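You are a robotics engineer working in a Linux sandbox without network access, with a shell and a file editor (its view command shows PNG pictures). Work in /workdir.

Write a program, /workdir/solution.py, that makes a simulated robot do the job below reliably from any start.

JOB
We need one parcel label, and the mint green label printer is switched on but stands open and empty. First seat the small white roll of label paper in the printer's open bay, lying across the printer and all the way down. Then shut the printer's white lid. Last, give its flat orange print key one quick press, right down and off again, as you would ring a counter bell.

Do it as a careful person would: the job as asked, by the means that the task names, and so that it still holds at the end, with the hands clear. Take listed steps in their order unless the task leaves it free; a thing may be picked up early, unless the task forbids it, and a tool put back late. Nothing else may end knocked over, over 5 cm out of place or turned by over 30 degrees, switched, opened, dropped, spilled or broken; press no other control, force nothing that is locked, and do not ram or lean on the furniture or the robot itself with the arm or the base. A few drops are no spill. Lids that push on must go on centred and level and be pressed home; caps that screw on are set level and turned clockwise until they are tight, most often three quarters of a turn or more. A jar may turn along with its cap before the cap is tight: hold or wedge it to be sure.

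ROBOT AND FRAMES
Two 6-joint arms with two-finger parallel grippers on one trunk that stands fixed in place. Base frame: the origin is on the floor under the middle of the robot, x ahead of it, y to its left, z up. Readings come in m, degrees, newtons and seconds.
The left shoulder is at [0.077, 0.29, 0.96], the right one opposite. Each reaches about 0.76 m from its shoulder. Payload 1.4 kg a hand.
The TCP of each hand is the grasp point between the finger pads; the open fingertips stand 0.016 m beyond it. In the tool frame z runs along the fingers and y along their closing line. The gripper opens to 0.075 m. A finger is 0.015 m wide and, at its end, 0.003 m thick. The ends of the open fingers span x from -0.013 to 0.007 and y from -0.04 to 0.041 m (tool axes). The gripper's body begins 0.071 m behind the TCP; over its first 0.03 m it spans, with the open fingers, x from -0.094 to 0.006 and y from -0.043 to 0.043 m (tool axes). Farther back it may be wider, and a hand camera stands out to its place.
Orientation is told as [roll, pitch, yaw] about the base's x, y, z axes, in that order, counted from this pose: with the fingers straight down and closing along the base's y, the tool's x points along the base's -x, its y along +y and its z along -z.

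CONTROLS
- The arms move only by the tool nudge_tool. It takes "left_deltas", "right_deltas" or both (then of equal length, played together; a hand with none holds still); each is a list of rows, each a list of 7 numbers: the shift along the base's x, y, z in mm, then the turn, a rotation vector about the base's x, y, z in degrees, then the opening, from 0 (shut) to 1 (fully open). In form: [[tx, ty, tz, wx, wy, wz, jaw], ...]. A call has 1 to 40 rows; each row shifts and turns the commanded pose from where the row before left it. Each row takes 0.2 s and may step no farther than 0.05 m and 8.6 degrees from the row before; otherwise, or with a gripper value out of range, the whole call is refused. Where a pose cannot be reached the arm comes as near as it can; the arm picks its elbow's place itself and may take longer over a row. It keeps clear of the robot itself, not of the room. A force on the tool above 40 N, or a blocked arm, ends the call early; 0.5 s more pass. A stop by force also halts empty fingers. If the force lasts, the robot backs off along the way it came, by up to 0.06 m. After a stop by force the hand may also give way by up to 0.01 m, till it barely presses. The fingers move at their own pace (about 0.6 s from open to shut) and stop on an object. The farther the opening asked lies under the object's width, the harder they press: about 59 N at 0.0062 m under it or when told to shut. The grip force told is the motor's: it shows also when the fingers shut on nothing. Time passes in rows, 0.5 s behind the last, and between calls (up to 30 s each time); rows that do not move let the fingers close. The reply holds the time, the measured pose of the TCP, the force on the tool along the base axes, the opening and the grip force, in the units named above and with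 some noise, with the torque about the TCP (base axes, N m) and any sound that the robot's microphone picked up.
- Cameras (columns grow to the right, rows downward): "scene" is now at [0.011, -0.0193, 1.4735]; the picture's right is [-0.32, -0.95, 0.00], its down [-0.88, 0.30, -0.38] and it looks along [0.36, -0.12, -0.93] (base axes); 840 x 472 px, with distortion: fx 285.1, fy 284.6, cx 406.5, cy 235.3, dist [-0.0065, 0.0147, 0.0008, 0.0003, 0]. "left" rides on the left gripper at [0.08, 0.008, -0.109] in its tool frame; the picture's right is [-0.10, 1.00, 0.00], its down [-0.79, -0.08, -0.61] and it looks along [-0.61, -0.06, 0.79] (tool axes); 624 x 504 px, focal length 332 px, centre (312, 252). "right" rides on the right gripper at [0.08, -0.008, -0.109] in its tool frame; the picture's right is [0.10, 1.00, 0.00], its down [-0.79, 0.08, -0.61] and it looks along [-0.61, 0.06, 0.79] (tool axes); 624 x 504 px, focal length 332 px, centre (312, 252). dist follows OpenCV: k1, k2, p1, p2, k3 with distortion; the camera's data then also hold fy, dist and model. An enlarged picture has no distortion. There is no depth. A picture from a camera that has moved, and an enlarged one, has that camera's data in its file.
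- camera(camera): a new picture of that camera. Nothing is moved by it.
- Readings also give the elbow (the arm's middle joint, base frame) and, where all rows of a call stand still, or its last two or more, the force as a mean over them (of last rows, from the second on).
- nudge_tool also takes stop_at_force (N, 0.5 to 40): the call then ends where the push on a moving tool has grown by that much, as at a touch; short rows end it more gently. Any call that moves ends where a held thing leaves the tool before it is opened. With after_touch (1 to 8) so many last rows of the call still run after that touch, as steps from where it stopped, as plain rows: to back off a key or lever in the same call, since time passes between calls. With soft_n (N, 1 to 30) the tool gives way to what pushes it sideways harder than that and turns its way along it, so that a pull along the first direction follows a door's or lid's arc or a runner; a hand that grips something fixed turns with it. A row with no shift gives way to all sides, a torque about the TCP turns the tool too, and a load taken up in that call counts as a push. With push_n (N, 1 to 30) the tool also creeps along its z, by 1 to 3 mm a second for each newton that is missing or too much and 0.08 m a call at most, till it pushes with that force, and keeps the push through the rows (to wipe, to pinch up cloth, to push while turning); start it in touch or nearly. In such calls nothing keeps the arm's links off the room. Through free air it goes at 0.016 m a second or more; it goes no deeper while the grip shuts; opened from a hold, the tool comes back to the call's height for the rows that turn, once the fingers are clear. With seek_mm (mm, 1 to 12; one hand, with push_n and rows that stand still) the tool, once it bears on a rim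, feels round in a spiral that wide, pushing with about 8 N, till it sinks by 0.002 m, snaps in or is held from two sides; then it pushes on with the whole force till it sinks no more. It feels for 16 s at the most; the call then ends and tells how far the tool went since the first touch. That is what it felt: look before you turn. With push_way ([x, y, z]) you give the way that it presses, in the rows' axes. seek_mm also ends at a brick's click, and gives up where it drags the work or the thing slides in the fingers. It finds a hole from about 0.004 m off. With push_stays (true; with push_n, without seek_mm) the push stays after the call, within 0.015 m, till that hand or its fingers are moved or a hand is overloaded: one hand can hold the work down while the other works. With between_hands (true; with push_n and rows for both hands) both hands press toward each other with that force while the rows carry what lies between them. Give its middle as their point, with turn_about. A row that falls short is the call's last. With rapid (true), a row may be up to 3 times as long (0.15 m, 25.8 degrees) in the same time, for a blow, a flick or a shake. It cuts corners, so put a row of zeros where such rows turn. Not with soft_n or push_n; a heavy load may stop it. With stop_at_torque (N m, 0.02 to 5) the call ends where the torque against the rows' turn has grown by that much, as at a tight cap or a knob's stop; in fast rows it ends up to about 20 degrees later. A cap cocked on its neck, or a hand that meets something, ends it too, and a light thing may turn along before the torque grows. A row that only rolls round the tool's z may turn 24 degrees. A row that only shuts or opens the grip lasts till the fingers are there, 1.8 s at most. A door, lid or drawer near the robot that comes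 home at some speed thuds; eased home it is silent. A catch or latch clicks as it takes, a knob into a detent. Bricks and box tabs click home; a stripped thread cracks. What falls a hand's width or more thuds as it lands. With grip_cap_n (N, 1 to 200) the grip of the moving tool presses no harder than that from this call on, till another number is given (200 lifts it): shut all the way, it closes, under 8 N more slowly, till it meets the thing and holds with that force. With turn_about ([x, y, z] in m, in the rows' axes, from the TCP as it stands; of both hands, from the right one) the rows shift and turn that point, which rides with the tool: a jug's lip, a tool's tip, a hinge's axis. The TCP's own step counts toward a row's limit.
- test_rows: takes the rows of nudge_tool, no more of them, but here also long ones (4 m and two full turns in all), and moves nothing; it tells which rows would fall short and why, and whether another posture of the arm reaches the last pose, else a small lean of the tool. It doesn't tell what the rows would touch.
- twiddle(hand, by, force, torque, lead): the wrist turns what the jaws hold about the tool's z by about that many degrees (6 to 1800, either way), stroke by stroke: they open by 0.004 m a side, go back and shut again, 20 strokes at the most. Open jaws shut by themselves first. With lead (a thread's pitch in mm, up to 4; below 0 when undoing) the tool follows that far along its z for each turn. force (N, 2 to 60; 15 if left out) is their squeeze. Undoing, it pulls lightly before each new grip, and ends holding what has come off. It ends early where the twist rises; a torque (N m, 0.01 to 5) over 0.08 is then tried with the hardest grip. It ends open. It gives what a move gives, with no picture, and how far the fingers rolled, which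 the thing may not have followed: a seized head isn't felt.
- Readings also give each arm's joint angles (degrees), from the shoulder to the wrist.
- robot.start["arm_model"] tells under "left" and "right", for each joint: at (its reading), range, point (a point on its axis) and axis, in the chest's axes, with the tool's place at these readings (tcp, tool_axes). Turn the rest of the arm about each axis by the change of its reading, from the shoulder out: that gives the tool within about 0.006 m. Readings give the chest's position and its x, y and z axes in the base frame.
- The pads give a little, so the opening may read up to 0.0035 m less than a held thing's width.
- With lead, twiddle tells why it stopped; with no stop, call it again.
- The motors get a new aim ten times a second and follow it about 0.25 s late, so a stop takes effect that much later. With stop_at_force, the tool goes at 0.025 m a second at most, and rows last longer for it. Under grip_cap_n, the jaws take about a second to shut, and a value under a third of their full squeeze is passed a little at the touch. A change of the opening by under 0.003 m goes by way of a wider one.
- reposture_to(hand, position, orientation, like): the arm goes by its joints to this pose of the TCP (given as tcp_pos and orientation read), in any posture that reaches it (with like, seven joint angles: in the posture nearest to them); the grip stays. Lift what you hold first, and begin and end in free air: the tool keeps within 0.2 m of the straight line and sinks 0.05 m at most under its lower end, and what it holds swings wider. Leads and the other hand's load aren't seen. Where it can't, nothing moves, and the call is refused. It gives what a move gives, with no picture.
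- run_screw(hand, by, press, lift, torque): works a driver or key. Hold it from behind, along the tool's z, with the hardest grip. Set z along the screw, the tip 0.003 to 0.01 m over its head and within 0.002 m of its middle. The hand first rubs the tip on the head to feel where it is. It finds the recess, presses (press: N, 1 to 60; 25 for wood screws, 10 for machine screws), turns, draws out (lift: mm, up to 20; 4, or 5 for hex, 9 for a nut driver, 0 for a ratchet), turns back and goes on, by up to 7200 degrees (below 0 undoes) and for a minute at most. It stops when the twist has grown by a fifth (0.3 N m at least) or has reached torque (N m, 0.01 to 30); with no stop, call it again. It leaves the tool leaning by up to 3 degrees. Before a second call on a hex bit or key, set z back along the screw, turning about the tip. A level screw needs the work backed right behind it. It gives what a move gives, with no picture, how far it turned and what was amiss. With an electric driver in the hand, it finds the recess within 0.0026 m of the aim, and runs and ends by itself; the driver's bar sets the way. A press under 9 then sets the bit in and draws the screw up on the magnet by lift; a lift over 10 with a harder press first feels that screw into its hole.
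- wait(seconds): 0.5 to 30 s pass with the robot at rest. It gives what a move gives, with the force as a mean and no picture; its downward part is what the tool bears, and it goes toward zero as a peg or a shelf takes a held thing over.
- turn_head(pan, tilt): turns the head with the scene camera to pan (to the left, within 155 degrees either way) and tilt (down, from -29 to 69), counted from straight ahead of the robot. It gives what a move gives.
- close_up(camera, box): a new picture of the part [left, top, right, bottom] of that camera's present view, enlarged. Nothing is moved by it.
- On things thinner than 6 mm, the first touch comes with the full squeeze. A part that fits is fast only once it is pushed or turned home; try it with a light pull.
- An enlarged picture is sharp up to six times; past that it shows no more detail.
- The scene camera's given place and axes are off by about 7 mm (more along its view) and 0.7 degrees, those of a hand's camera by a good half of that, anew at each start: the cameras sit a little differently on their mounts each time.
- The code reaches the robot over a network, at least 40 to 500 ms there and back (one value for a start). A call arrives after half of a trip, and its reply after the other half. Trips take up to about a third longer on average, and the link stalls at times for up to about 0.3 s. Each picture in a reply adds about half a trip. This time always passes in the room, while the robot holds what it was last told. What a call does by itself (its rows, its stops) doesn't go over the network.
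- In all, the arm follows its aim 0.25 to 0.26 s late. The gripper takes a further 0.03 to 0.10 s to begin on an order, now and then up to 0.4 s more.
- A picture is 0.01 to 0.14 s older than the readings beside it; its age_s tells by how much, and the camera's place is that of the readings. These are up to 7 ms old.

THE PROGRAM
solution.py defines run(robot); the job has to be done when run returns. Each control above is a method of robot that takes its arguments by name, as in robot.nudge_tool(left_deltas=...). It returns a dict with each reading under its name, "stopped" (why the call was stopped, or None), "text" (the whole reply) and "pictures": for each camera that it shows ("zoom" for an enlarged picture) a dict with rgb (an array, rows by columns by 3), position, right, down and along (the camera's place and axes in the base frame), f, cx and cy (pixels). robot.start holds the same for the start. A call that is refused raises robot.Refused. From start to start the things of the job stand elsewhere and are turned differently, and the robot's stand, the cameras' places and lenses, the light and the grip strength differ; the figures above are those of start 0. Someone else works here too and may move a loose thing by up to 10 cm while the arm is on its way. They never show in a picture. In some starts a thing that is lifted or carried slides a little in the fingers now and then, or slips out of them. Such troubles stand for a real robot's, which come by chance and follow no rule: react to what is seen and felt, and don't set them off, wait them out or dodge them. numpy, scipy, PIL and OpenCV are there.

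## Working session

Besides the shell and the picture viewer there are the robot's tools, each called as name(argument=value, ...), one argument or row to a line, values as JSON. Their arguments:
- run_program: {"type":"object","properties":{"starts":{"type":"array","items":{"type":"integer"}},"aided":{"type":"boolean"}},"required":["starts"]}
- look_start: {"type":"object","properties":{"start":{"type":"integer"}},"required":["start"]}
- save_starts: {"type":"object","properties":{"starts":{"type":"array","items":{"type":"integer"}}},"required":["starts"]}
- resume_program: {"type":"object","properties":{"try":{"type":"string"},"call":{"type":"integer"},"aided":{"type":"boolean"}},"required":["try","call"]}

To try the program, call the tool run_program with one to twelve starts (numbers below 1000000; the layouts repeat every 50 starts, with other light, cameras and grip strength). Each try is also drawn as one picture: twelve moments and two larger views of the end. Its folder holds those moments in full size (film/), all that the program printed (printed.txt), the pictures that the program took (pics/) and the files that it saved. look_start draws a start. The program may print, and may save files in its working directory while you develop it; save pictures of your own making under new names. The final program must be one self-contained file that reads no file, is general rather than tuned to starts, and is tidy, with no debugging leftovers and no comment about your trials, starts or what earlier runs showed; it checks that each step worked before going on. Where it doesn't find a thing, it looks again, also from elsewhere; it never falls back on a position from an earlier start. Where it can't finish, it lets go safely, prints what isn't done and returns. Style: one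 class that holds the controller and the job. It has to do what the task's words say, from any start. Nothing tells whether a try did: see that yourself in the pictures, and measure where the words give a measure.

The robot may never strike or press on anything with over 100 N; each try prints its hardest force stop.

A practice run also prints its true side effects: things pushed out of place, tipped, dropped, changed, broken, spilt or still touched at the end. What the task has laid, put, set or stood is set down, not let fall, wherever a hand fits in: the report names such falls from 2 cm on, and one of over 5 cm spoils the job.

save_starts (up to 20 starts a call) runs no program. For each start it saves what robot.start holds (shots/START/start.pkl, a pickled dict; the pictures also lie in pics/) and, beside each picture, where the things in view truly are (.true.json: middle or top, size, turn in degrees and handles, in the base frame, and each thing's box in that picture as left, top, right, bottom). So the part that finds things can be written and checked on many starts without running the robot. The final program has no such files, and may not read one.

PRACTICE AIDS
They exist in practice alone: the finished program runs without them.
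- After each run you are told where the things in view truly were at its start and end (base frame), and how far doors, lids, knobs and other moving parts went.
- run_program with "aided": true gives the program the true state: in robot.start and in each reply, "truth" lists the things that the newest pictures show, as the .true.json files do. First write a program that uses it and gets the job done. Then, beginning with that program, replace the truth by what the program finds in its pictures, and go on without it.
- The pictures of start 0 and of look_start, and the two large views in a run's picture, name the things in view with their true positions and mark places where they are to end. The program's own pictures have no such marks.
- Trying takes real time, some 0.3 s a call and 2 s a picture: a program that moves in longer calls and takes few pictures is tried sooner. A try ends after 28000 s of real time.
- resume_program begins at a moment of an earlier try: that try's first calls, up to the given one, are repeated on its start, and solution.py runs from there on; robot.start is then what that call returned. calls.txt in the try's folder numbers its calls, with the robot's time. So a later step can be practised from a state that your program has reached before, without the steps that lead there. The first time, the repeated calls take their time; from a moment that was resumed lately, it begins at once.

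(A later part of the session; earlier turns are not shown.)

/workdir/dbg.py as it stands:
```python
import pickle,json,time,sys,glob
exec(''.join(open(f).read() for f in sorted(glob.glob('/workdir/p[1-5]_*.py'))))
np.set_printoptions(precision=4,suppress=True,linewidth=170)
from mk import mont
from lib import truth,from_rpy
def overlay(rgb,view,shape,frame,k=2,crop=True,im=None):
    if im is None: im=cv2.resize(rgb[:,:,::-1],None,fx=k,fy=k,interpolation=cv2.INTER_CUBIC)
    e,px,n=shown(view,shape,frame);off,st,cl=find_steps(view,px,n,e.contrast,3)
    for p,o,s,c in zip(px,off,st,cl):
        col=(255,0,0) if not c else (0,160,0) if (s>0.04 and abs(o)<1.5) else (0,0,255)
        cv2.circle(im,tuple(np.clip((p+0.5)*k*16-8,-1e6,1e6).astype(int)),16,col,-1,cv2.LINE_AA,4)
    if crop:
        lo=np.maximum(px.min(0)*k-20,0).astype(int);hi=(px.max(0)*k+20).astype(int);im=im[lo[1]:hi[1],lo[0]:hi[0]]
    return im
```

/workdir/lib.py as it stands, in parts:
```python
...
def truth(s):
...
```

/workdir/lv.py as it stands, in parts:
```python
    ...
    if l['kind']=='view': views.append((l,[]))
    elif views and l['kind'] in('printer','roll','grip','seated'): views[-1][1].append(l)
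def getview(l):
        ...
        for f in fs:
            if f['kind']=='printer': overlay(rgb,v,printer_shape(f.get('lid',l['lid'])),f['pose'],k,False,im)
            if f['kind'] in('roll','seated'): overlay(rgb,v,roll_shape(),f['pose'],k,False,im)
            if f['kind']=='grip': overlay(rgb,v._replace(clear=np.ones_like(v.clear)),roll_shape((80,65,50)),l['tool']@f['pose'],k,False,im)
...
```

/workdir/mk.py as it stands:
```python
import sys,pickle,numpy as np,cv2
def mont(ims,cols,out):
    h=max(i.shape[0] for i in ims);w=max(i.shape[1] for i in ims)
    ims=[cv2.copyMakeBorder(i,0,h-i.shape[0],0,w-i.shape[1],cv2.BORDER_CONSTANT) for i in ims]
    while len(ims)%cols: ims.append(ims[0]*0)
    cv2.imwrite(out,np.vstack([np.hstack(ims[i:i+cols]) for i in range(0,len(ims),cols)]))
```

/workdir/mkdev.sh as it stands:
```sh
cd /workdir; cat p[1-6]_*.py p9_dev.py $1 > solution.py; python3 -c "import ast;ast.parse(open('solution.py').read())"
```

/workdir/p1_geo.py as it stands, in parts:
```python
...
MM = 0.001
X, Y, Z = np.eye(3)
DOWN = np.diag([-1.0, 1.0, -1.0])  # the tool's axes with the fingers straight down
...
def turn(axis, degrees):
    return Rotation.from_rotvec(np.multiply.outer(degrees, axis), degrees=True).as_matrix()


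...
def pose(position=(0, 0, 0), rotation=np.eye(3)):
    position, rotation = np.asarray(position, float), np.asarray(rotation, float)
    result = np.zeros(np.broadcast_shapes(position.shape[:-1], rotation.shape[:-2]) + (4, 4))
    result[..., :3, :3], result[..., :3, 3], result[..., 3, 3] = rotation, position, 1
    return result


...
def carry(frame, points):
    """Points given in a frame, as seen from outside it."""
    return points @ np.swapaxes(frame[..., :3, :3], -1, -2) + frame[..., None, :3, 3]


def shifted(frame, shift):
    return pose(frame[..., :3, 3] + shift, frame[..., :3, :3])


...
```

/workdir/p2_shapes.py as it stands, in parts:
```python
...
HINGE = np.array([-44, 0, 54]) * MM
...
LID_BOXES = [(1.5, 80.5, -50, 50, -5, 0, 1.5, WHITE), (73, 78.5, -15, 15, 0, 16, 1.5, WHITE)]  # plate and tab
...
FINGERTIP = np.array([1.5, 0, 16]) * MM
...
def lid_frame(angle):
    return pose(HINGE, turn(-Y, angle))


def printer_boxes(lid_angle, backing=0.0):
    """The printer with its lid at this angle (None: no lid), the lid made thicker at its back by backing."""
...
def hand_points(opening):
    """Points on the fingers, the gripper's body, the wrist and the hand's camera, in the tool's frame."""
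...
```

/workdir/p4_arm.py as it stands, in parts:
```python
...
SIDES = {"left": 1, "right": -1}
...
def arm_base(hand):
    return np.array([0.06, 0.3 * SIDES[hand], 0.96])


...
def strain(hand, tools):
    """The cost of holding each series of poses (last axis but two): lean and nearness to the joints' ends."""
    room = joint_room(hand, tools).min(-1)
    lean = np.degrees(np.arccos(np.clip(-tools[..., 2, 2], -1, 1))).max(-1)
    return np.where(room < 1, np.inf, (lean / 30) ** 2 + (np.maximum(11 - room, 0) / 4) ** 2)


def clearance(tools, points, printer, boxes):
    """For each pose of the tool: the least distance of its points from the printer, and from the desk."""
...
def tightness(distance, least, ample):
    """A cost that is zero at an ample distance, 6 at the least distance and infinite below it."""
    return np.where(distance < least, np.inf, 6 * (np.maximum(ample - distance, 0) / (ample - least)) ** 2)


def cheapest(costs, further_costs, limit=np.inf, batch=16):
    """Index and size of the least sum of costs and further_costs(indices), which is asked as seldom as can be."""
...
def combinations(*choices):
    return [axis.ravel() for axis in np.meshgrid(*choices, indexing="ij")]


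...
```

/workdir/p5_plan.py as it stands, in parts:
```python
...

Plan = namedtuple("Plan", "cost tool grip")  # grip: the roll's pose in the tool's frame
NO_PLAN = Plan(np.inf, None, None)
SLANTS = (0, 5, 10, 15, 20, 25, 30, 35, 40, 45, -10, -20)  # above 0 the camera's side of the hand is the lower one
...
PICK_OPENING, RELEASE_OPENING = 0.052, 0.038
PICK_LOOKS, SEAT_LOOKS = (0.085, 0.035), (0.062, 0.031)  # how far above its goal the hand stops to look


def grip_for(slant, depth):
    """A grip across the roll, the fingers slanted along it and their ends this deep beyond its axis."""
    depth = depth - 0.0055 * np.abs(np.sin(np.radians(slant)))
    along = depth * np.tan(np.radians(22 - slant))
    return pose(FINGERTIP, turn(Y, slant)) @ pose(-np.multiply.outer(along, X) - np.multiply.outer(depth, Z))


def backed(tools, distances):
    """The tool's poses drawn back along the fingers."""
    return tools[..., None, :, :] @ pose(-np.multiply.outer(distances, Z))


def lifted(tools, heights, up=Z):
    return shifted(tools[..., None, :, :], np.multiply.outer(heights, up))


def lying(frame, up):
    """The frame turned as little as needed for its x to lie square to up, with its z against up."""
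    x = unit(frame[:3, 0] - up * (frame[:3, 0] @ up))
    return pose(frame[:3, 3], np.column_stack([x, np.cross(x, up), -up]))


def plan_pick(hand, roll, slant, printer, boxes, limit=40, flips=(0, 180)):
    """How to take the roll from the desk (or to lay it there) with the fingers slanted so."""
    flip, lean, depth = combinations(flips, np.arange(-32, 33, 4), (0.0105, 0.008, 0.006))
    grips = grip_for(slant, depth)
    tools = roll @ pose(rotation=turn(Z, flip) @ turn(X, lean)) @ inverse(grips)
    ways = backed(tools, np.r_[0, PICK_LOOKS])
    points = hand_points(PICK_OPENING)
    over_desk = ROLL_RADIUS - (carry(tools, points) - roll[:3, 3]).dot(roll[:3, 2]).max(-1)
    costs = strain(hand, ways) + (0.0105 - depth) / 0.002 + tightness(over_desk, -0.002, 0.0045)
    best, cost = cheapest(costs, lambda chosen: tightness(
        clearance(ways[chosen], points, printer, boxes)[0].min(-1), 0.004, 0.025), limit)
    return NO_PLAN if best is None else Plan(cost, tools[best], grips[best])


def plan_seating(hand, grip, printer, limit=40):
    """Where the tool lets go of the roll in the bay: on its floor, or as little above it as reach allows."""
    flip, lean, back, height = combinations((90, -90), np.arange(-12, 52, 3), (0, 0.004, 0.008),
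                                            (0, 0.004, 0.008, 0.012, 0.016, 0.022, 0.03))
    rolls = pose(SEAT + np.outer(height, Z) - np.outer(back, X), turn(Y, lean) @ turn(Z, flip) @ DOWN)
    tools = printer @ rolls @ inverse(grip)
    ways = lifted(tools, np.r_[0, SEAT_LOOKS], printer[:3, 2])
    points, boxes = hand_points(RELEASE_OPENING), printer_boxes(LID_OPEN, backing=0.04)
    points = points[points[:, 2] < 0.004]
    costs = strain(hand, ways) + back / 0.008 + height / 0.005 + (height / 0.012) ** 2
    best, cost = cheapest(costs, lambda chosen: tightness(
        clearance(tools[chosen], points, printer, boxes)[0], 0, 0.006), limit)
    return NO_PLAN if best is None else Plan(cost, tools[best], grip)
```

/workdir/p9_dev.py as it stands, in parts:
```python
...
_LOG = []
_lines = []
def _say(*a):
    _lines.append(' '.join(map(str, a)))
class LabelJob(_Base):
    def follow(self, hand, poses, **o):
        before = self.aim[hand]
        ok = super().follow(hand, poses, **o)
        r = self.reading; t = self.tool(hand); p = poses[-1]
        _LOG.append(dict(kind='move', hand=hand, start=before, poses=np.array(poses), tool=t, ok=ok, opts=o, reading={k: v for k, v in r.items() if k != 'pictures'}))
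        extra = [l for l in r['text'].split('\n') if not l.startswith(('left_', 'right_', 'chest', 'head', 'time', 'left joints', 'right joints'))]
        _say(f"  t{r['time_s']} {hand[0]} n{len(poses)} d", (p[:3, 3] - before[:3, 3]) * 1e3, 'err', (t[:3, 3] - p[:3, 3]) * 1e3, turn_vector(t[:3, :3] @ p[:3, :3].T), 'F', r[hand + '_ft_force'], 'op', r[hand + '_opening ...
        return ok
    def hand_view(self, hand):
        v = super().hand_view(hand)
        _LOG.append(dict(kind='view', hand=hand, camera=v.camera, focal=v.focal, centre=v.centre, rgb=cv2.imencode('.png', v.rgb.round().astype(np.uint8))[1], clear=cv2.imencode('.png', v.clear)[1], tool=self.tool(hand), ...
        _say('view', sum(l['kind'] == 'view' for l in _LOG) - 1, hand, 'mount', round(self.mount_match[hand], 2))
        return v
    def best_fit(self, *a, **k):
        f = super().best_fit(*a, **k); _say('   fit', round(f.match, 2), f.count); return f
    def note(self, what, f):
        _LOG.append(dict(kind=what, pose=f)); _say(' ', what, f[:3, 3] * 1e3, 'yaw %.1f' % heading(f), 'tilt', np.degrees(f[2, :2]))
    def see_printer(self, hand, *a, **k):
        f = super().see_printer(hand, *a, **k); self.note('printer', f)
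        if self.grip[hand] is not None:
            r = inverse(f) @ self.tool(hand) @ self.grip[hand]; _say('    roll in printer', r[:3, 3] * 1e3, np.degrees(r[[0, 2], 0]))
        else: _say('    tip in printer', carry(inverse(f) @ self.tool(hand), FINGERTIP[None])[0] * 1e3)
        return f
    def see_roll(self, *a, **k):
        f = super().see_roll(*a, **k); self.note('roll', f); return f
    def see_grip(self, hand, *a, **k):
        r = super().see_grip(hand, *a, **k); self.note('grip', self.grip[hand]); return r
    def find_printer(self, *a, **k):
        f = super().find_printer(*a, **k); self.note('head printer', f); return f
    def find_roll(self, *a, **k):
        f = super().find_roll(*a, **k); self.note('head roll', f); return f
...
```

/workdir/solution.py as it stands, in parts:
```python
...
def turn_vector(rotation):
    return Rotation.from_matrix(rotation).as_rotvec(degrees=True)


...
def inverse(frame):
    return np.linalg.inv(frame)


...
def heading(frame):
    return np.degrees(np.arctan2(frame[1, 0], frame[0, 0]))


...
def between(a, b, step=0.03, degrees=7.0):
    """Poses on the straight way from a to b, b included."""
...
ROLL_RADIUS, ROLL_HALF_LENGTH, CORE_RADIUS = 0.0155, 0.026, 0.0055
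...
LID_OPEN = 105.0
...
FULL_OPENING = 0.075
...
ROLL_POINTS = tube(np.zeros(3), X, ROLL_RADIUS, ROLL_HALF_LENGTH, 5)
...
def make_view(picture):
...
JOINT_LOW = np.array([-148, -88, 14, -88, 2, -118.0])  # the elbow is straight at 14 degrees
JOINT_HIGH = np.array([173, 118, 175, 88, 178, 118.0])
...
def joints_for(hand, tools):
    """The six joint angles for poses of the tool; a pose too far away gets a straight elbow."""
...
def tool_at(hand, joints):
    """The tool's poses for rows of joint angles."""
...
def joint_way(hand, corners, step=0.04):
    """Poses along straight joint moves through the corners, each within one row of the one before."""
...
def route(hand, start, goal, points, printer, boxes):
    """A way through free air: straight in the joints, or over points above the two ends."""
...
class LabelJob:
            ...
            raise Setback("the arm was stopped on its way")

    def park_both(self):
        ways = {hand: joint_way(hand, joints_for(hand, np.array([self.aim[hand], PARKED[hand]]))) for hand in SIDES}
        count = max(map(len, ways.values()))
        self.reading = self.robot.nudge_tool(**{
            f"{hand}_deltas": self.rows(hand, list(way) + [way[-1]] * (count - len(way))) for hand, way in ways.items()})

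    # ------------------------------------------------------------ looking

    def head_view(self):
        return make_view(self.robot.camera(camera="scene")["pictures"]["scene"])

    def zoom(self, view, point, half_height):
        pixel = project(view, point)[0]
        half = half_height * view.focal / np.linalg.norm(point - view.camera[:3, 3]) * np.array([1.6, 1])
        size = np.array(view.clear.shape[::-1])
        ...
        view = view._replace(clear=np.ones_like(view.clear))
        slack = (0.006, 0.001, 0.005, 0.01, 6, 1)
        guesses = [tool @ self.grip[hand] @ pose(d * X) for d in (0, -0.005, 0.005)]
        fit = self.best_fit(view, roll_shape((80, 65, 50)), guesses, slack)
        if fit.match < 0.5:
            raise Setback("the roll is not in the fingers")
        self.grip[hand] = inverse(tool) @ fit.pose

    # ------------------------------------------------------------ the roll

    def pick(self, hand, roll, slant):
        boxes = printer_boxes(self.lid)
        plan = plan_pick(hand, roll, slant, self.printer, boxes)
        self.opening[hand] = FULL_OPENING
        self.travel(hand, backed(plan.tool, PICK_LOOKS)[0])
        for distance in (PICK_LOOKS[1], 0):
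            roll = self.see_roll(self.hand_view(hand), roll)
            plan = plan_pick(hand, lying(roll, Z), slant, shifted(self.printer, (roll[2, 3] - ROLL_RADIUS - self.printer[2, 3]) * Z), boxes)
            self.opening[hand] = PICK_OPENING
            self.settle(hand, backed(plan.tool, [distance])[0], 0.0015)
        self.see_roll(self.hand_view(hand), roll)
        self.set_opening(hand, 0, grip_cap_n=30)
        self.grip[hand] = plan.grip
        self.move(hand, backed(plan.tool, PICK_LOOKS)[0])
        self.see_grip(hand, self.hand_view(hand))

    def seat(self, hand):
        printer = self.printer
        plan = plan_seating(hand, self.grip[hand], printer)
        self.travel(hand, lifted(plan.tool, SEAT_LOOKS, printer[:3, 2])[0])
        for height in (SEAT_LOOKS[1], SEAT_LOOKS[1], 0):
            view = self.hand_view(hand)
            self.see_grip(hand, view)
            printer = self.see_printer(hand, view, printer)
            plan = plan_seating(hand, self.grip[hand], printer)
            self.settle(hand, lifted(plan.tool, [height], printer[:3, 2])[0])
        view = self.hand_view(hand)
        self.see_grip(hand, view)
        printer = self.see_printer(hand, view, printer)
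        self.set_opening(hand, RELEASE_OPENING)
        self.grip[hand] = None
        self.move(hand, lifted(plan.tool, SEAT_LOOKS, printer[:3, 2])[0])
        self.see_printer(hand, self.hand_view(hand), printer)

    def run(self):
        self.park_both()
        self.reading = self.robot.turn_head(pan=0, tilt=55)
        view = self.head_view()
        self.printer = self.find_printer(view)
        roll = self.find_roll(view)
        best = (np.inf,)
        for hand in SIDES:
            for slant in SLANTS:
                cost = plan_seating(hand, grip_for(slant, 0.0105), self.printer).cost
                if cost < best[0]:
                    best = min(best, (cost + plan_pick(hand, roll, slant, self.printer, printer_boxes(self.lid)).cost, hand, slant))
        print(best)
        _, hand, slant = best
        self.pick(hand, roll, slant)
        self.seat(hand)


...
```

View /workdir/v/desk.png

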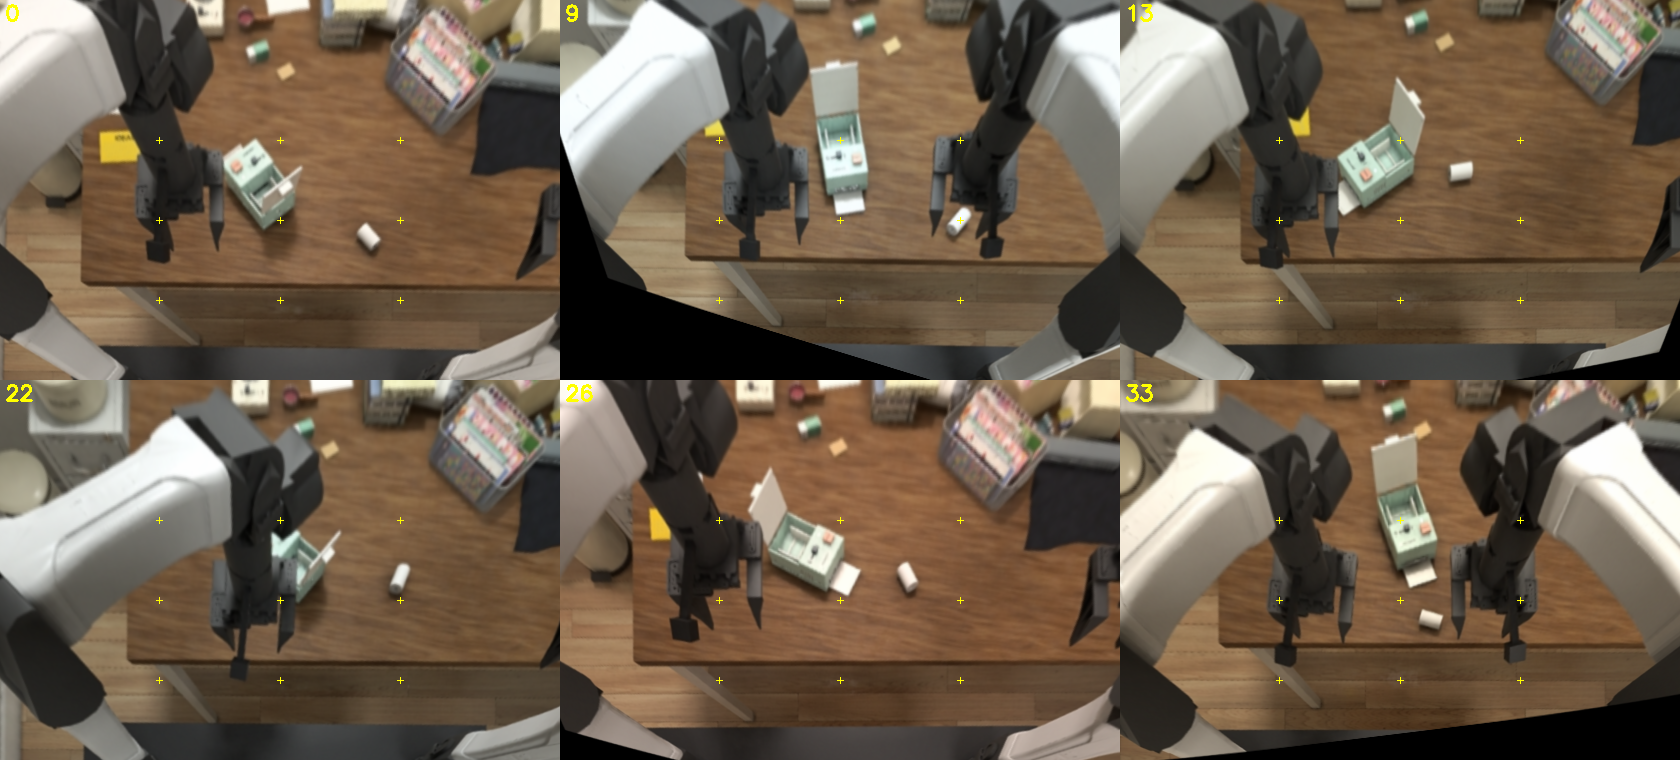

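```bash
cd /workdir; python3 - <<'EOF'
s=open('p5_plan.py').read()
s=s.rstrip('\n')+'''


def leanings(hand, point):
    """A spread of the tool's orientations for work at this point."""
    out = point - arm_base(hand)
    pitch, sideways, roll = combinations(np.arange(0, 81, 8), (-30, -15, 0, 15, 30), np.arange(-105, 106, 15))
    return turn(Z, np.degrees(np.arctan2(out[1], out[0]))) @ turn(Y, -pitch) @ turn(X, sideways) @ turn(Z, roll) @ DOWN


def tip_at(points, rotations):
    return pose(points, rotations) @ pose(-FINGERTIP)


def lid_limit(points, margin=0.0):
    """The widest angle of the lid that these points in the printer's frame leave room for."""
    x, y, z = np.moveaxis(points - HINGE, -1, 0)
    reach, angle, limit = np.hypot(x, z), np.degrees(np.arctan2(z, x)), 180.0
    angle = np.where(angle < -90, angle + 360, angle)
    for near, far, _, half_width, _, height in np.array([box[:6] for box in LID_BOXES]) * MM:
        swept = (reach > near - margin) & (reach < far + margin) & (np.abs(y) < half_width + margin)
        lead = np.degrees(np.arcsin(np.minimum((height + margin) / (reach + 1e-9), 1)))
        limit = np.minimum(limit, np.where(swept, angle - lead, 180).min(-1))
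    return limit


def plan_push(hand, printer, lid, goal, limit=60):
    """The poses, in the printer's frame, by which the shut fingers sweep the lid from its angle down to the goal."""
    rotations = printer[:3, :3].T @ leanings(hand, carry(printer @ lid_frame(lid), 0.06 * X[None])[0])
    which, across, radius, lead = combinations(range(len(rotations)), (-0.04, -0.03, 0.03, 0.04), (0.06, 0.068), (14, 24, 36))
    angles = np.linspace(lid + lead, goal, 7, axis=1)
    tips = carry(lid_frame(angles), (np.outer(radius, X) + np.outer(across, Y))[:, None, None])[:, :, 0]
    ways = tip_at(tips, rotations[which, None])
    ways = np.concatenate([shifted(ways[:, :1], PUSH_LOOK * Z), ways], 1)
    costs = strain(hand, printer @ ways) + (radius - 0.06) / 0.008 + (np.abs(across) - 0.03) / 0.01 + lead / 40
    points, body = hand_points(0), printer_boxes(None)
    fingers = points[:, 2] > -0.05

    def trouble(chosen):
        local = carry(ways[chosen], points)
        free = lid_limit(local[:, :2], 0.006).min(1) > lid
        steps = -np.diff(lid_limit(local[:, 1:, fingers]).clip(0, lid), axis=1)
        even = (steps < -2.2 * np.diff(angles[chosen], axis=1)).all(1)
        by_fingers = (lid_limit(local[:, 1:, ~fingers], 0.01) > lid_limit(local[:, 1:, fingers]).clip(0, lid)).all(1)
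        result = np.where(free & even & by_fingers, 0, np.inf)
        if np.isfinite(result).any():
            good = np.isfinite(result)
            room = np.minimum(*clearance(ways[chosen[good], -3:], points[points[:, 2] < 0.01], pose(), body))
            result[good] = tightness(room.min(1), 0.003, 0.012)
        return result

    best, cost = cheapest(costs, trouble, limit, batch=64)
    return (np.inf, None) if best is None else (cost, ways[best])


def plan_tap(hand, printer):
    """The tool's pose, in the printer's frame, with the ends of the shut fingers on the print key."""
    rotations = printer[:3, :3].T @ leanings(hand, carry(printer, KEY[None])[0])
    points = hand_points(0)
    ends = carry(pose(rotation=rotations), points[points[:, 2] > 0.012])
    weights = np.exp((ends[..., 2:].min(1, keepdims=True) - ends[..., 2:]) / 0.001)
    tools = pose(KEY - (weights * ends).sum(1) / weights.sum(1), rotations)
    costs = strain(hand, printer @ lifted(tools, np.r_[-TAP_DEPTH, TAP_LOOKS]))
    best, cost = cheapest(costs, lambda chosen: tightness(np.minimum(
        *clearance(tools[chosen], points[points[:, 2] < 0], pose(), printer_boxes(0))), 0.004, 0.014))
    return (np.inf, None) if best is None else (cost, tools[best])


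'''
s=s.replace('''PICK_LOOKS, SEAT_LOOKS = (0.085, 0.035), (0.062, 0.031)  # how far above its goal the hand stops to look
''','''PICK_LOOKS, SEAT_LOOKS = (0.085, 0.035), (0.062, 0.029)  # how far above its goal the hand stops to look
PUSH_LOOK, TAP_LOOKS = 0.04, (0.04, 0.009)
KEY = np.array([77, 28, 66.5]) * MM
TAP_DEPTH = 0.018  # the soft arm presses by aiming this far below the key
''')
open('p5_plan.py','w').write(s)
EOF
cat > t3.py <<'EOF'
from dbg import *
for s in range(40):
    O,yaw,rc,ryaw=truth(s);P=pose(O,turn(Z,yaw));t=time.time();out=[]
    def show(f):
        c,h,w=min(((r[0],h,r[1]) for h in SIDES for r in [f(h)]),key=lambda e:e[0])
        if w is None: return '   none       '
        w=w if w.ndim==2 else w[1]
        return f'{h[0]} {c:4.1f} lean{np.degrees(np.arccos(-w[2,2])):3.0f}'
    a=show(lambda h:plan_push(h,P,105,0));t1=time.time()-t
    print(f'{s:2d} {O[0]:.2f} {O[1]:5.2f} {yaw:4.0f} | full',a,'| half',show(lambda h:plan_push(h,P,105,50)),'| rest',show(lambda h:plan_push(h,P,45,0)),'| key',show(lambda h:plan_tap(h,P)),round(t1,1),round(time.time()-t,1))
EOF
python3 t3.py
```

```text
Traceback (most recent call last):
  File "/workdir/t3.py", line 9, in <module>
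    a=show(lambda h:plan_push(h,P,105,0));t1=time.time()-t
  File "/workdir/t3.py", line 5, in show
    c,h,w=min(((r[0],h,r[1]) for h in SIDES for r in [f(h)]),key=lambda e:e[0])
          ~~~^^^^^^^^^^^^^^^^^^^^^^^^^^^^^^^^^^^^^^^^^^^^^^^^^^^^^^^^^^^^^^^^^^
  File "/workdir/t3.py", line 5, in <genexpr>
    c,h,w=min(((r[0],h,r[1]) for h in SIDES for r in [f(h)]),key=lambda e:e[0])
                                                      ~^^^
  File "/workdir/t3.py", line 9, in <lambda>
    a=show(lambda h:plan_push(h,P,105,0));t1=time.time()-t
                    ~~~~~~~~~^^^^^^^^^^^
  File "<string>", line 655, in plan_push
  File "<string>", line 112, in lid_frame
  File "<string>", line 21, in turn
  File "scipy/spatial/transform/_rotation.pyx", line 1280, in scipy.spatial.transform._rotation.Rotation.from_rotvec
ValueError: Expected `rot_vec` to have shape (3,) or (N, 3), got (19800, 7, 3)
```

```bash
cd /workdir; python3 - <<'EOF'
s=open('p1_geo.py').read()
s=s.replace('''    return Rotation.from_rotvec(np.multiply.outer(degrees, axis), degrees=True).as_matrix()
''','''    vectors = np.multiply.outer(degrees, axis)
    return Rotation.from_rotvec(vectors.reshape(-1, 3), degrees=True).as_matrix().reshape(vectors.shape + (3,))
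''')
open('p1_geo.py','w').write(s)
EOF
timeout 550 python3 t3.py
```

```text
 0 0.55  0.03   39 | full l  0.7 lean 17 | half r  0.6 lean 16 | rest l  0.4 lean  8 | key l  0.3 lean 16 1.6 4.4
 1 0.55 -0.11   62 | full r  0.7 lean 17 | half r  0.6 lean  0 | rest r  0.4 lean  8 | key r  0.3 lean 16 1.2 4.8
 2 0.53  0.04   17 | full r  0.6 lean 16 | half l  0.6 lean  0 | rest l  0.4 lean  8 | key l  0.3 lean 16 1.5 4.4
 3 0.53  0.09  -64 | full l  0.7 lean 17 | half l  0.6 lean  0 | rest l  0.4 lean  8 | key l  0.6 lean 24 1.2 4.8
 4 0.44  0.15  -17 | full l  0.6 lean  0 | half l  0.6 lean  0 | rest l  0.3 lean  0 | key l  0.0 lean  0 1.3 4.0
 5 0.61 -0.00  -84 | full l  1.2 lean 28 | half l  1.2 lean 28 | rest l  1.0 lean 24 | key r  1.1 lean 32 1.5 5.1
 6 0.53  0.13  -79 | full l  0.6 lean  0 | half l  0.6 lean  0 | rest l  0.3 lean  0 | key l  0.3 lean 16 1.8 4.4
 7 0.50  0.02  -56 | full l  0.7 lean  8 | half l  0.7 lean  8 | rest l  0.4 lean  8 | key r  0.3 lean 16 2.0 5.1
 8 0.46  0.14  129 | full r  0.9 lean 22 | half r  0.9 lean 16 | rest l  0.4 lean  0 | key l  0.0 lean  0 2.8 6.8
 9 0.67  0.01 -170 | full l 10.3 lean 65 | half l  6.9 lean 65 | rest l  2.6 lean 40 | key r  0.6 lean 24 10.3 18.2
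10 0.40 -0.01  -25 | full r  0.6 lean  0 | half r  0.6 lean  0 | rest l  0.3 lean  0 | key r  0.1 lean  8 1.3 3.7
11 0.58  0.08  -81 | full l  0.7 lean 17 | half l  0.7 lean 17 | rest l  0.6 lean  8 | key r  1.1 lean 32 1.1 5.0
12 0.48 -0.09  112 | full r  0.6 lean  0 | half r  0.6 lean  0 | rest r  0.3 lean  0 | key l  0.0 lean  0 8.9 13.7
13 0.62  0.03  125 | full r  2.2 lean 32 | half r  2.0 lean 32 | rest r  1.5 lean 32 | key l  0.1 lean  8 11.5 16.3
14 0.47  0.05  105 | full r  0.7 lean 17 | half r  0.7 lean 17 | rest l  0.4 lean  8 | key l  0.0 lean  0 1.1 4.7
15 0.48  0.15   51 | full l  0.6 lean  0 | half l  0.6 lean  0 | rest l  0.4 lean  0 | key l  0.0 lean  0 1.3 4.1
16 0.50 -0.05   97 | full r  0.6 lean  0 | half r  0.6 lean  0 | rest r  0.4 lean  8 | key l  0.0 lean  0 2.4 5.6
17 0.50  0.19  -71 | full l  0.6 lean  0 | half l  0.6 lean  0 | rest l  0.3 lean  0 | key l  0.1 lean  8 1.5 4.3
18 0.48  0.08 -125 | full l  0.6 lean  0 | half l  0.6 lean  0 | rest l  0.3 leannan | key l  0.0 leannan 14.4 23.4
19 0.46  0.10  -39 | full l  0.6 leannan | half l  0.6 leannan | rest l  0.4 lean  0 | key l  0.1 lean  8 1.2 4.9
20 0.49  0.14 -150 | full l  1.0 lean  8 | half l  0.9 lean 17 | rest l  0.3 lean  0 | key l  0.0 lean  0 14.3 29.6
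21 0.47 -0.02  -17 | full r  0.6 lean  0 | half r  0.6 lean  0 | rest r  0.3 lean  0 | key r  0.3 lean 16 1.3 4.5
22 0.56 -0.03   50 | full r  0.9 lean 16 | half r  0.7 lean  8 | rest r  0.6 lean 16 | key l  0.5 lean 22 1.9 4.9
23 0.50  0.07 -157 | full l  1.5 lean 28 | half l  1.4 lean 22 | rest l  0.4 lean  8 | key l  0.0 leannan 15.6 25.6
24 0.60 -0.05 -164 | full l  5.5 lean 50 | half l  3.9 lean 50 | rest r  1.4 lean 24 | key r  0.1 lean  8 16.9 33.6
25 0.49  0.07   31 | full l  0.6 lean  0 | half l  0.6 lean  0 | rest l  0.4 lean  0 | key l  0.1 lean  8 1.4 4.1
26 0.61  0.09 -117 | full l  1.2 lean 24 | half l  1.2 lean 24 | rest l  0.6 lean 16 | key l  0.6 lean 24 6.7 14.3
27 0.52  0.20  150 | full l  2.6 lean 22 | half l  2.1 lean 22 | rest l  0.4 lean  8 | key l  0.0 lean  0 4.6 9.1
28 0.58  0.01  -69 | full l  1.0 lean 16 | half l  0.9 lean 16 | rest l  0.6 lean 16 | key r  1.1 lean 32 1.2 4.2
29 0.46  0.03  -31 | full l  0.6 lean  0 | half l  0.6 lean  0 | rest l  0.4 lean  8 | key l  0.3 lean 16 1.4 4.2
30 0.60  0.13  116 | full r  1.8 lean 32 | half r  1.7 lean 32 | rest l  0.6 lean 16 | key l  0.0 lean  0 1.8 5.4
31 0.55 -0.01  -22 | full l  0.6 lean 16 | half l  0.6 lean 16 | rest r  0.5 lean  8 | key r  1.1 lean 32 1.2 3.9
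32 0.50  0.11   99 | full r  0.9 lean 22 | half r  0.9 lean 22 | rest l  0.3 lean  0 | key l  0.0 lean  0 1.4 4.8
33 0.70 -0.01 -161 | full l 14.6 lean 73 | half l  8.0 lean 64 | rest l  4.1 lean 48 | key r  0.9 lean 28 4.7 12.8
34 0.52  0.12  -13 | full l  0.6 lean  0 | half l  0.6 lean  0 | rest l  0.4 lean  8 | key l  0.3 lean 16 1.1 4.0
35 0.47  0.09  -52 | full l  0.6 lean  0 | half l  0.6 lean  0 | rest l  0.3 lean  0 | key l  0.1 lean  8 1.2 4.1
36 0.52  0.24  -95 | full l  0.6 lean 15 | half l  0.6 lean 15 | rest l  0.4 lean  0 | key l  0.0 lean  0 2.7 7.6
37 0.61  0.10  139 | full r  3.4 lean 40 | half r  2.7 lean 40 | rest l  1.0 lean 24 | key l  0.1 lean  8 14.5 23.4
38 0.45  0.10    2 | full l  0.6 lean  0 | half l  0.6 lean  0 | rest l  0.3 lean  0 | key l  0.0 lean  0 1.3 4.1
39 0.50  0.19  -43 | full l  0.6 lean  0 | half l  0.6 lean  0 | rest l  0.3 lean  0 | key l  0.1 lean  8 1.2 4.5/workdir/t3.py:8: RuntimeWarning: invalid value encountered in arccos
  return f'{h[0]} {c:4.1f} lean{np.degrees(np.arccos(-w[2,2])):3.0f}'
```

```bash
cd /workdir; python3 - <<'EOF'
s=open('p5_plan.py').read()
a=s.index('    def trouble(chosen):');b=s.index('def plan_tap')
s=s[:a]+'''    def trouble(index):
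        local = carry(ways[index], points)
        pushed = lid_limit(local[1:, fingers]).clip(0, lid)
        jerky = np.diff(pushed) < 2.2 * np.diff(angles[index])
        if jerky.any() or (lid_limit(local[1:, ~fingers], 0.01) < pushed).any():
            return np.inf
        return tightness(np.min(clearance(ways[index, -3:], points[points[:, 2] < 0.01], pose(), body)), 0.003, 0.012)

    def troubles(chosen):
        free = lid_limit(carry(ways[chosen, :2], points[fingers]), 0.006).min(1) > lid
        return np.array([trouble(index) if behind else np.inf for index, behind in zip(chosen, free)])

    best, cost = cheapest(costs, troubles, limit)
    return (np.inf, None) if best is None else (cost, ways[best])


'''+s[b:]
s=s.replace('''Plan = namedtuple("Plan", "cost tool grip")  # grip: the roll's pose in the tool's frame
NO_PLAN = Plan(np.inf, None, None)''','''Plan = namedtuple("Plan", "cost hand pose grip", defaults=(np.inf, None, None, None))  # grip: the roll in the tool's frame''')
s=s.replace('return NO_PLAN if best is None else Plan(cost, tools[best], grips[best])','return Plan() if best is None else Plan(cost, hand, tools[best], grips[best])')
s=s.replace('return NO_PLAN if best is None else Plan(cost, tools[best], grip)','return Plan() if best is None else Plan(cost, hand, rolls[best], grip)')
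s=s.replace('return (np.inf, None) if best is None else (cost, ways[best])','return Plan() if best is None else Plan(cost, hand, ways[best])')
s=s.replace('return (np.inf, None) if best is None else (cost, tools[best])','return Plan() if best is None else Plan(cost, hand, tools[best])')
s=s.replace('def plan_tap(hand, printer):','def plan_tap(hand, printer, limit=40):').replace("printer_boxes(0))), 0.004, 0.014))","printer_boxes(0))), 0.004, 0.014), limit)")
s=s.replace('"""Where the tool lets go of the roll in the bay: on its floor, or as little above it as reach allows."""','"""Where in the printer\'s frame the roll is let go: on the bay\'s floor, or as little above it as reach allows."""')
s=s.replace('def plan_pick(hand, roll, slant, printer, boxes, limit=40, flips=(0, 180)):','def plan_pick(hand, roll, slant, printer, boxes, limit=40):').replace('combinations(flips,','combinations((0, 180),').replace("from the desk (or to lay it there) with","from where it lies with")
s=s.replace('def plan_push(hand, printer, lid, goal, limit=60):','def plan_push(hand, printer, lid, goal, limit=40):')
s=s.rstrip('\n')+'''


def best_plan(planner, choices, limit=40):
    """The cheapest of the plans that planner(*choice, limit) makes."""
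    best = Plan()
    for choice in choices:
        best = min(best, planner(*choice, limit=min(best.cost, limit)), key=lambda plan: plan.cost)
    return best


'''
open('p5_plan.py','w').write(s)
EOF
cat > p6_job.py <<'EOF'
# ---------------------------------------------------------------- the job

PARKED = {hand: pose((0.25, 0.44 * side, 1.0), DOWN) for hand, side in SIDES.items()}
HEAD_SLACK = (0.02, 0.02, 0.012, 0.7, 0.7, 5)
HAND_SLACK = (0.015, 0.015, 0.012, 4, 4, 5)
JOINT_LAG = np.array([0.23, 0.7, 0.37, 0.28, 0.34, 0.28])  # how far friction keeps each joint behind its aim


class Setback(Exception):
    """A step has not gone as planned; it may be tried again."""


class LabelJob:
    def __init__(self, robot):
        self.robot, self.reading = robot, robot.start
        self.aim = {hand: self.tool(hand) for hand in SIDES}
        self.opening = {hand: FULL_OPENING for hand in SIDES}
        self.mount = {hand: inverse(self.tool(hand)) @ make_view(robot.start["pictures"][hand]).camera for hand in SIDES}
        self.mount_match = {hand: 0.0 for hand in SIDES}
        self.grip = {hand: None for hand in SIDES}
        self.printer, self.lid = None, LID_OPEN

    # ------------------------------------------------------------ moving

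    def tool(self, hand):
        angles = Rotation.from_euler("xyz", self.reading[f"{hand}_orientation"], degrees=True)
        return pose(self.reading[f"{hand}_tcp_pos"], angles.as_matrix() @ DOWN)

    def rows(self, hand, poses):
        rows = []
        for corner in poses:
            for target in between(self.aim[hand], corner, 0.049, 8.4):
                shift, spin = target[:3, 3] - self.aim[hand][:3, 3], turn_vector(target[:3, :3] @ self.aim[hand][:3, :3].T)
                rows.append([*(shift / MM).tolist(), *spin.tolist(), float(self.opening[hand] / FULL_OPENING)])
                self.aim[hand] = target
        return rows

    def follow(self, hand, poses, **options):
        """Aim the tool at these poses in turn."""
        rows = self.rows(hand, poses)
        for first in range(0, len(rows), 40):
            self.reading = self.robot.nudge_tool(**{f"{hand}_deltas": rows[first:first + 40]}, **options)
            if self.reading["stopped"] or "out of reach" in self.reading["text"]:
                self.aim[hand] = self.tool(hand)
                raise Setback("the arm was stopped on its way")

    def steer(self, hand, poses, free=True):
        """Lead the tool through the poses, each joint aimed ahead by its lag; tells by how much the last is missed.

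        In free air the miss shows how the arm sags, which later moves then allow for.
        """
        way = joints_for(hand, np.concatenate([[self.tool(hand)], poses]))
        aims = way[1:] + JOINT_LAG * np.clip(np.diff(way, axis=0) / 0.15, -1, 1)
        self.follow(hand, tool_at(hand, np.clip(aims, JOINT_LOW + 0.5, JOINT_HIGH - 0.5)))
        here, aim = self.tool(hand), self.aim[hand]
        miss, twist = here[:3, 3] - poses[-1][:3, 3], turn_vector(here[:3, :3] @ poses[-1][:3, :3].T)
        if free:
            self.aim[hand] = pose(aim[:3, 3] + 0.5 * np.clip(miss, -0.008, 0.008), turn(twist, 0.5) @ aim[:3, :3])
        return miss

    def move(self, hand, target, free=True):
        return self.steer(hand, between(self.tool(hand), target, 0.012), free)

    def settle(self, hand, target, tolerance):
        """Move straight to the target, and correct until the readings are within the tolerance of it."""
        for _ in range(4):
            if np.linalg.norm(self.move(hand, target) * (1, 1, 0.6)) < tolerance:
                break

    def set_opening(self, hand, opening, **options):
        self.opening[hand] = opening
        self.follow(hand, [self.aim[hand]], **options)

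    def travel(self, hand, goal):
        points = hand_points(max(self.opening[hand], self.reading[f"{hand}_opening"]))
        if self.grip[hand] is not None:
            points = np.vstack([points, carry(self.grip[hand], ROLL_POINTS)])
        corners = route(hand, self.tool(hand), goal, points, self.printer, printer_boxes(self.lid))
        self.steer(hand, joint_way(hand, corners))

    def park_both(self):
        ways = {hand: joint_way(hand, joints_for(hand, np.array([self.aim[hand], PARKED[hand]]))) for hand in SIDES}
        count = max(map(len, ways.values()))
        self.reading = self.robot.nudge_tool(**{
            f"{hand}_deltas": self.rows(hand, list(way) + [way[-1]] * (count - len(way))) for hand, way in ways.items()})

EOF
python3 - <<'EOF'
import re
old=open('/workdir/runs/011_start10/solution.py').read()
a=old.index('    # ------------------------------------------------------------ looking');b=old.index('    # ------------------------------------------------------------ the roll')
open('/workdir/p6_job.py','a').write(old[a:b]+'''    # ------------------------------------------------------------ the roll

    def pick(self, hand, roll, slant):
        boxes = printer_boxes(self.lid)
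        plan = plan_pick(hand, roll, slant, self.printer, boxes)
        self.opening[hand] = FULL_OPENING
        self.travel(hand, backed(plan.pose, PICK_LOOKS)[0])
        for distance in (PICK_LOOKS[1], 0):
            roll = self.see_roll(self.hand_view(hand), roll)
            plan = plan_pick(hand, lying(roll, Z), slant, shifted(self.printer, (roll[2, 3] - ROLL_RADIUS - self.printer[2, 3]) * Z), boxes)
            self.opening[hand] = PICK_OPENING
            self.settle(hand, backed(plan.pose, [distance])[0], 0.002)
        self.set_opening(hand, 0, grip_cap_n=40)
        self.grip[hand] = plan.grip
        self.move(hand, backed(plan.pose, PICK_LOOKS)[0])
        self.see_grip(hand, self.hand_view(hand))

    def seat(self, hand):
        printer = self.printer
        plan = plan_seating(hand, self.grip[hand], printer)

        def above(height):
            return printer @ shifted(plan.pose, height * Z) @ inverse(self.grip[hand])

        self.travel(hand, above(SEAT_LOOKS[0]))
        for look in range(8):
            view = self.hand_view(hand)
            self.see_grip(hand, view)
            printer = self.see_printer(hand, view, printer)
            if look == 0:
                plan = plan_seating(hand, self.grip[hand], printer)
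            off = (inverse(printer) @ self.tool(hand) @ self.grip[hand] - plan.pose)[:3, 3] - SEAT_LOOKS[1] * Z
            if (np.abs(off) < (0.002, 0.001, 0.004)).all():
                break
            self.move(hand, above(SEAT_LOOKS[1]))
        self.move(hand, above(0.014), free=False)
        self.see_printer(hand, self.hand_view(hand), printer)
        self.move(hand, above(-0.001), free=False)
        view = self.hand_view(hand)
        printer = self.see_printer(hand, view, printer)
        self.set_opening(hand, RELEASE_OPENING)
        self.grip[hand] = None
        self.move(hand, backed(self.tool(hand), [0.035])[0])
        self.see_printer(hand, self.hand_view(hand), printer)

    # ------------------------------------------------------------ the lid and the key

    def shut_lid(self):
        plan = best_plan(plan_push, [(hand, self.printer, self.lid, 0) for hand in SIDES])
        hand = plan.hand
        self.opening[hand] = FULL_OPENING
        self.travel(hand, self.printer @ shifted(plan.pose[0], 0.01 * Z))
        printer = self.see_printer(hand, self.hand_view(hand), self.printer)
        self.set_opening(hand, 0)
        self.move(hand, printer @ plan.pose[1])
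        way = printer @ np.concatenate([plan.pose[1:], [shifted(plan.pose[-1], -0.006 * Z)]])
        self.steer(hand, np.concatenate([between(a, b, 0.012) for a, b in zip(way, way[1:])]), free=False)
        self.lid = 0
        self.move(hand, shifted(way[-1], 0.05 * Z))
        self.see_printer(hand, self.hand_view(hand), printer)
        self.opening[hand] = FULL_OPENING
        self.travel(hand, PARKED[hand])

    def tap_key(self):
        plan = best_plan(plan_tap, [(hand, self.printer) for hand in SIDES])
        hand, printer = plan.hand, self.printer
        self.opening[hand] = FULL_OPENING
        self.travel(hand, printer @ shifted(plan.pose, 0.08 * Z))
        printer = self.see_printer(hand, self.hand_view(hand), printer)
        self.set_opening(hand, 0)
        for height in (TAP_LOOKS[0], TAP_LOOKS[1]):
            self.settle(hand, printer @ shifted(plan.pose, height * Z), 0.002)
            printer = self.see_printer(hand, self.hand_view(hand), printer)
        self.steer(hand, printer @ lifted(plan.pose, np.array([-TAP_DEPTH, -TAP_DEPTH, 0.02])), free=False)
        for k in range(3):
            self.see_printer(hand, self.hand_view(hand), printer)
            self.reading = self.robot.wait(seconds=1)
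            print(self.reading["text"][-60:])
        self.travel(hand, PARKED[hand])

    def run(self):
        self.park_both()
        self.reading = self.robot.turn_head(pan=0, tilt=55)
        view = self.head_view()
        self.printer = self.find_printer(view)
        roll = self.find_roll(view)
        best = (np.inf,)
        for hand in SIDES:
            for slant in SLANTS:
                cost = plan_seating(hand, grip_for(slant, 0.0105), self.printer).cost
                if cost < best[0]:
                    best = min(best, (cost + plan_pick(hand, roll, slant, self.printer, printer_boxes(self.lid)).cost, hand, slant))
        _, hand, slant = best
        self.pick(hand, roll, slant)
        self.seat(hand)
        self.travel(hand, PARKED[hand])
        self.printer = self.find_printer(self.head_view())
        self.shut_lid()
        self.printer = self.find_printer(self.head_view())
        self.tap_key()
        self.printer = self.find_printer(self.head_view())


def run(robot):
    LabelJob(robot).run()
''')
s=open('/workdir/p9_dev.py').read()
a=s.index('    def follow');b=s.index('    def hand_view')
s=s[:a]+'''    def follow(self, hand, poses, **o):
        before = self.aim[hand]
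        try: super().follow(hand, poses, **o)
        finally:
            r = self.reading; t = self.tool(hand); p = poses[-1]
            _LOG.append(dict(kind='move', hand=hand, start=before, poses=np.array(poses), tool=t, opts=o, reading={k: v for k, v in r.items() if k != 'pictures'}))
            extra = [l for l in r['text'].split('\\n') if not l.startswith(('left_', 'right_', 'chest', 'head', 'time', 'left joints', 'right joints'))]
            _say(f"  t{r['time_s']} {hand[0]} n{len(poses)} d", np.round((p[:3, 3] - before[:3, 3]) * 1e3).astype(int), 'Fz', r[hand + '_ft_force'][2], 'op', r[hand + '_opening'], o or '', r['stopped'] or '', extra or '')
    def steer(self, hand, poses, *a, **k):
        m = super().steer(hand, poses, *a, **k); _lines[-1] += ' miss ' + str(m * 1e3); return m
    def zoom(self, *a, **k):
        v = super().zoom(*a, **k); self._log(v, 'head', None); return v
    def _log(self, v, hand, tool):
        _LOG.append(dict(kind='view', hand=hand, camera=v.camera, focal=v.focal, centre=v.centre, rgb=cv2.imencode('.png', v.rgb.round().astype(np.uint8))[1], clear=cv2.imencode('.png', v.clear)[1], tool=tool, grip=self.grip.get(hand), lid=self.lid, t=self.reading['time_s'], printer=self.printer))
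        _say('view', sum(l['kind'] == 'view' for l in _LOG) - 1, hand, round(self.mount_match.get(hand, 0), 2))
    def hand_view(self, hand):
        v = super().hand_view(hand); self._log(v, hand, self.tool(hand)); return v
'''+s[s.index('    def best_fit'):]
s=s.replace("_say('   fit', round(f.match, 2), f.count)","_lines[-1] += f' <{f.match:.2f}/{f.count}>'")
s=s.replace("_say(' ', what, f[:3, 3] * 1e3, 'yaw %.1f' % heading(f), 'tilt', np.degrees(f[2, :2]))","_lines[-1] += f' {what} {f[:3, 3] * 1e3} y{heading(f):.1f} {np.degrees(f[2, :2])}'")
open('/workdir/p9_dev.py','w').write(s)
EOF
sed -i "s/l\['kind'\] in('printer','roll','grip','seated')/l['kind'] in('printer','roll','grip','seated','head printer','head roll')/; s/if f\['kind'\]=='printer'/if f['kind'].endswith('printer')/; s/in('roll','seated'): overlay/in('roll','seated','head roll'): overlay/" lv.py
sh mkdev.sh
```

```text
(no output)
```

run_program(
  starts=[10],
)

```text
start 10: the program crashed; ended at 82 s after 39 calls; force stops 0; side effects: none; picture: runs/014_start10/film.png
truly, at the start (base frame, m): thermal label roll middle [0.454, -0.162, 0.766], turned 30.0 degrees; printer roll bay top [0.397, -0.005, 0.762], turned 65.0 degrees; printer roll lid middle [0.349, 0.017, 0.846], turned to 105.0 degrees (shut 0.0, open 105.0); print key middle [0.479, -0.013, 0.813], slid to -0.0 (shut 0.0, open 0.002); printer power switch middle [0.448, -0.043, 0.813], slid to 0.012 (shut 0.0, open 0.012); label printer middle [0.45, -0.03, 0.779], turned 65.0 degrees
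truly, at the end (base frame, m): printer roll lid middle [0.394, -0.004, 0.817], turned to 20.6 degrees (shut 0.0, open 105.0); print key middle [0.479, -0.013, 0.814], slid to -0.0 (shut 0.0, open 0.002)
truly, parts that move: printer roll lid turns from 0 (shut) to 105 (open) degrees: 105 at the start, 20.1 to 105 on the way, 20.6 at the end; print key slides from 0 (shut) to 2 (open) mm: -0 at the start, -0 to -0 on the way, -0 at the end; printer power switch slides from 0 (shut) to 12 (open) mm: 12 at the start, 12 to 12 on the way, 12 at the end
Traceback (most recent call last):
  File "solution.py", line 1019, in run
    job.run()
    ~~~~~~~^^
  File "solution.py", line 963, in run
    self.printer = self.find_printer(self.head_view())
                   ~~~~~~~~~~~~~~~~~^^^^^^^^^^^^^^^^^^
  File "solution.py", line 1012, in find_printer
    f = super().find_printer(*a, **k); self.note('head printer', f); return f
  File "solution.py", line 821, in find_printer
    raise Setback("the printer is not to be seen")
<run_path>.Setback: the printer is not to be seen
```

```bash
cd /workdir; cut -c1-170 runs/014*/dev.txt | tail -n +12; n=$(grep -c '^view' runs/014*/dev.txt); python3 lv.py 014 $((n-7)),$((n-6)),$((n-5)),$((n-4)),$((n-3)),$((n-2)),$((n-1)) 0.8
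```

```text
  t34.6 r n7 d [-55 163 -12] Fz 2.7 op 0.0306    miss [2.6 0.9 0.4]
view 6 right 0.85 <0.69/77> grip [-1.1  0.  17.5] y-0.3 [-15.1  -0.1] printer [395.7  -2.  750. ] y-26.0 [-1.1  0.9]
    roll in printer [-0.6 -4.9 90.8] [-0.1  4.3]
  t36.4 r n3 d [  3   3 -34] Fz 1.3 op 0.0306    miss [ 0.4  0.6 -0.7]
view 7 right 0.85 <0.64/71> grip [-1.2  0.1 17.7] y-0.2 [-15.  -0.] printer [396.5  -2.3 750.1] y-26.1 [-1.1  1. ]
    roll in printer [-0.8  1.  55.5] [-0.2 -0.2]
  t38.3 r n2 d [  0  -1 -14] Fz 5.8 op 0.0306    miss [ 3.2  2.9 11.9]
view 8 right 0.85 printer [396.8  -2.5 749.5] y-26.1 [-1.1  0.9]
    roll in printer [ 1.1  4.5 54.1] [ 0.2 -1.1]
  t39.9 r n3 d [ -1   1 -15] Fz 7.7 op 0.0306    miss [ 0.3 -0.6 14.8]
view 9 right 0.85 printer [396.   -2.  749.4] y-25.9 [-1.3  1.3]
    roll in printer [ 0.8  0.1 42.1] [-0.1 -0.5]
  t41.9 r n1 d [0 0 0] Fz -0.3 op 0.0384   
  t43.1 r n3 d [ 1 -8 62] Fz -1.8 op 0.0384    miss [0.5 0.7 2. ]
view 10 right 0.85 <0.69/431> printer [397.2  -2.5 750.5] y-26.1 [-1.1  1. ]
    tip in printer [ -0.7 -13.3  78.4]
  t49.2 r n17 d [-143 -421  150] Fz 1.6 op 0.0384    miss [ 3.1 -1.1 -0.6]
view 11 head 0 <0.15/62>
view 12 head 0 <0.86/591> head printer [391.1  -9.7 753.6] y-25.9 [0. 0.]
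  t67.3 l n13 d [  80 -385  -86] Fz 2.1 op 0.0749    miss [ 0.6 -2.3  3.6]
view 13 left 0.98 <0.69/398> printer [395.3 -26.6 757.8] y-29.2 [ 3.  -0.8]
    tip in printer [-85.6  34.  155.1]
  t70.0 l n1 d [0 0 0] Fz 1.0 op 0.0002   
  t71.6 l n5 d [  1  -9 -52] Fz 2.9 op 0.0002    miss [-0.5  1.9 -2. ]
  t74.9 l n13 d [ 88 -49 -48] Fz 10.3 op 0.0002    miss [-6.1  2.  22.5]
  t76.1 l n3 d [ 3 -1 54] Fz -0.5 op 0.0002    miss [0.5 1.3 0.8]
view 14 left 0.98 <0.76/266> printer [397.6 -17.9 753.1] y-28.8 [ 3.1 -0. ]
    tip in printer [ 21.3  23.1 102.8]
  t81.5 l n17 d [-173  443  130] Fz 0.4 op 0.0748    miss [-2.2  0.3 -1.9]
view 15 head 0 <0.17/75>
```

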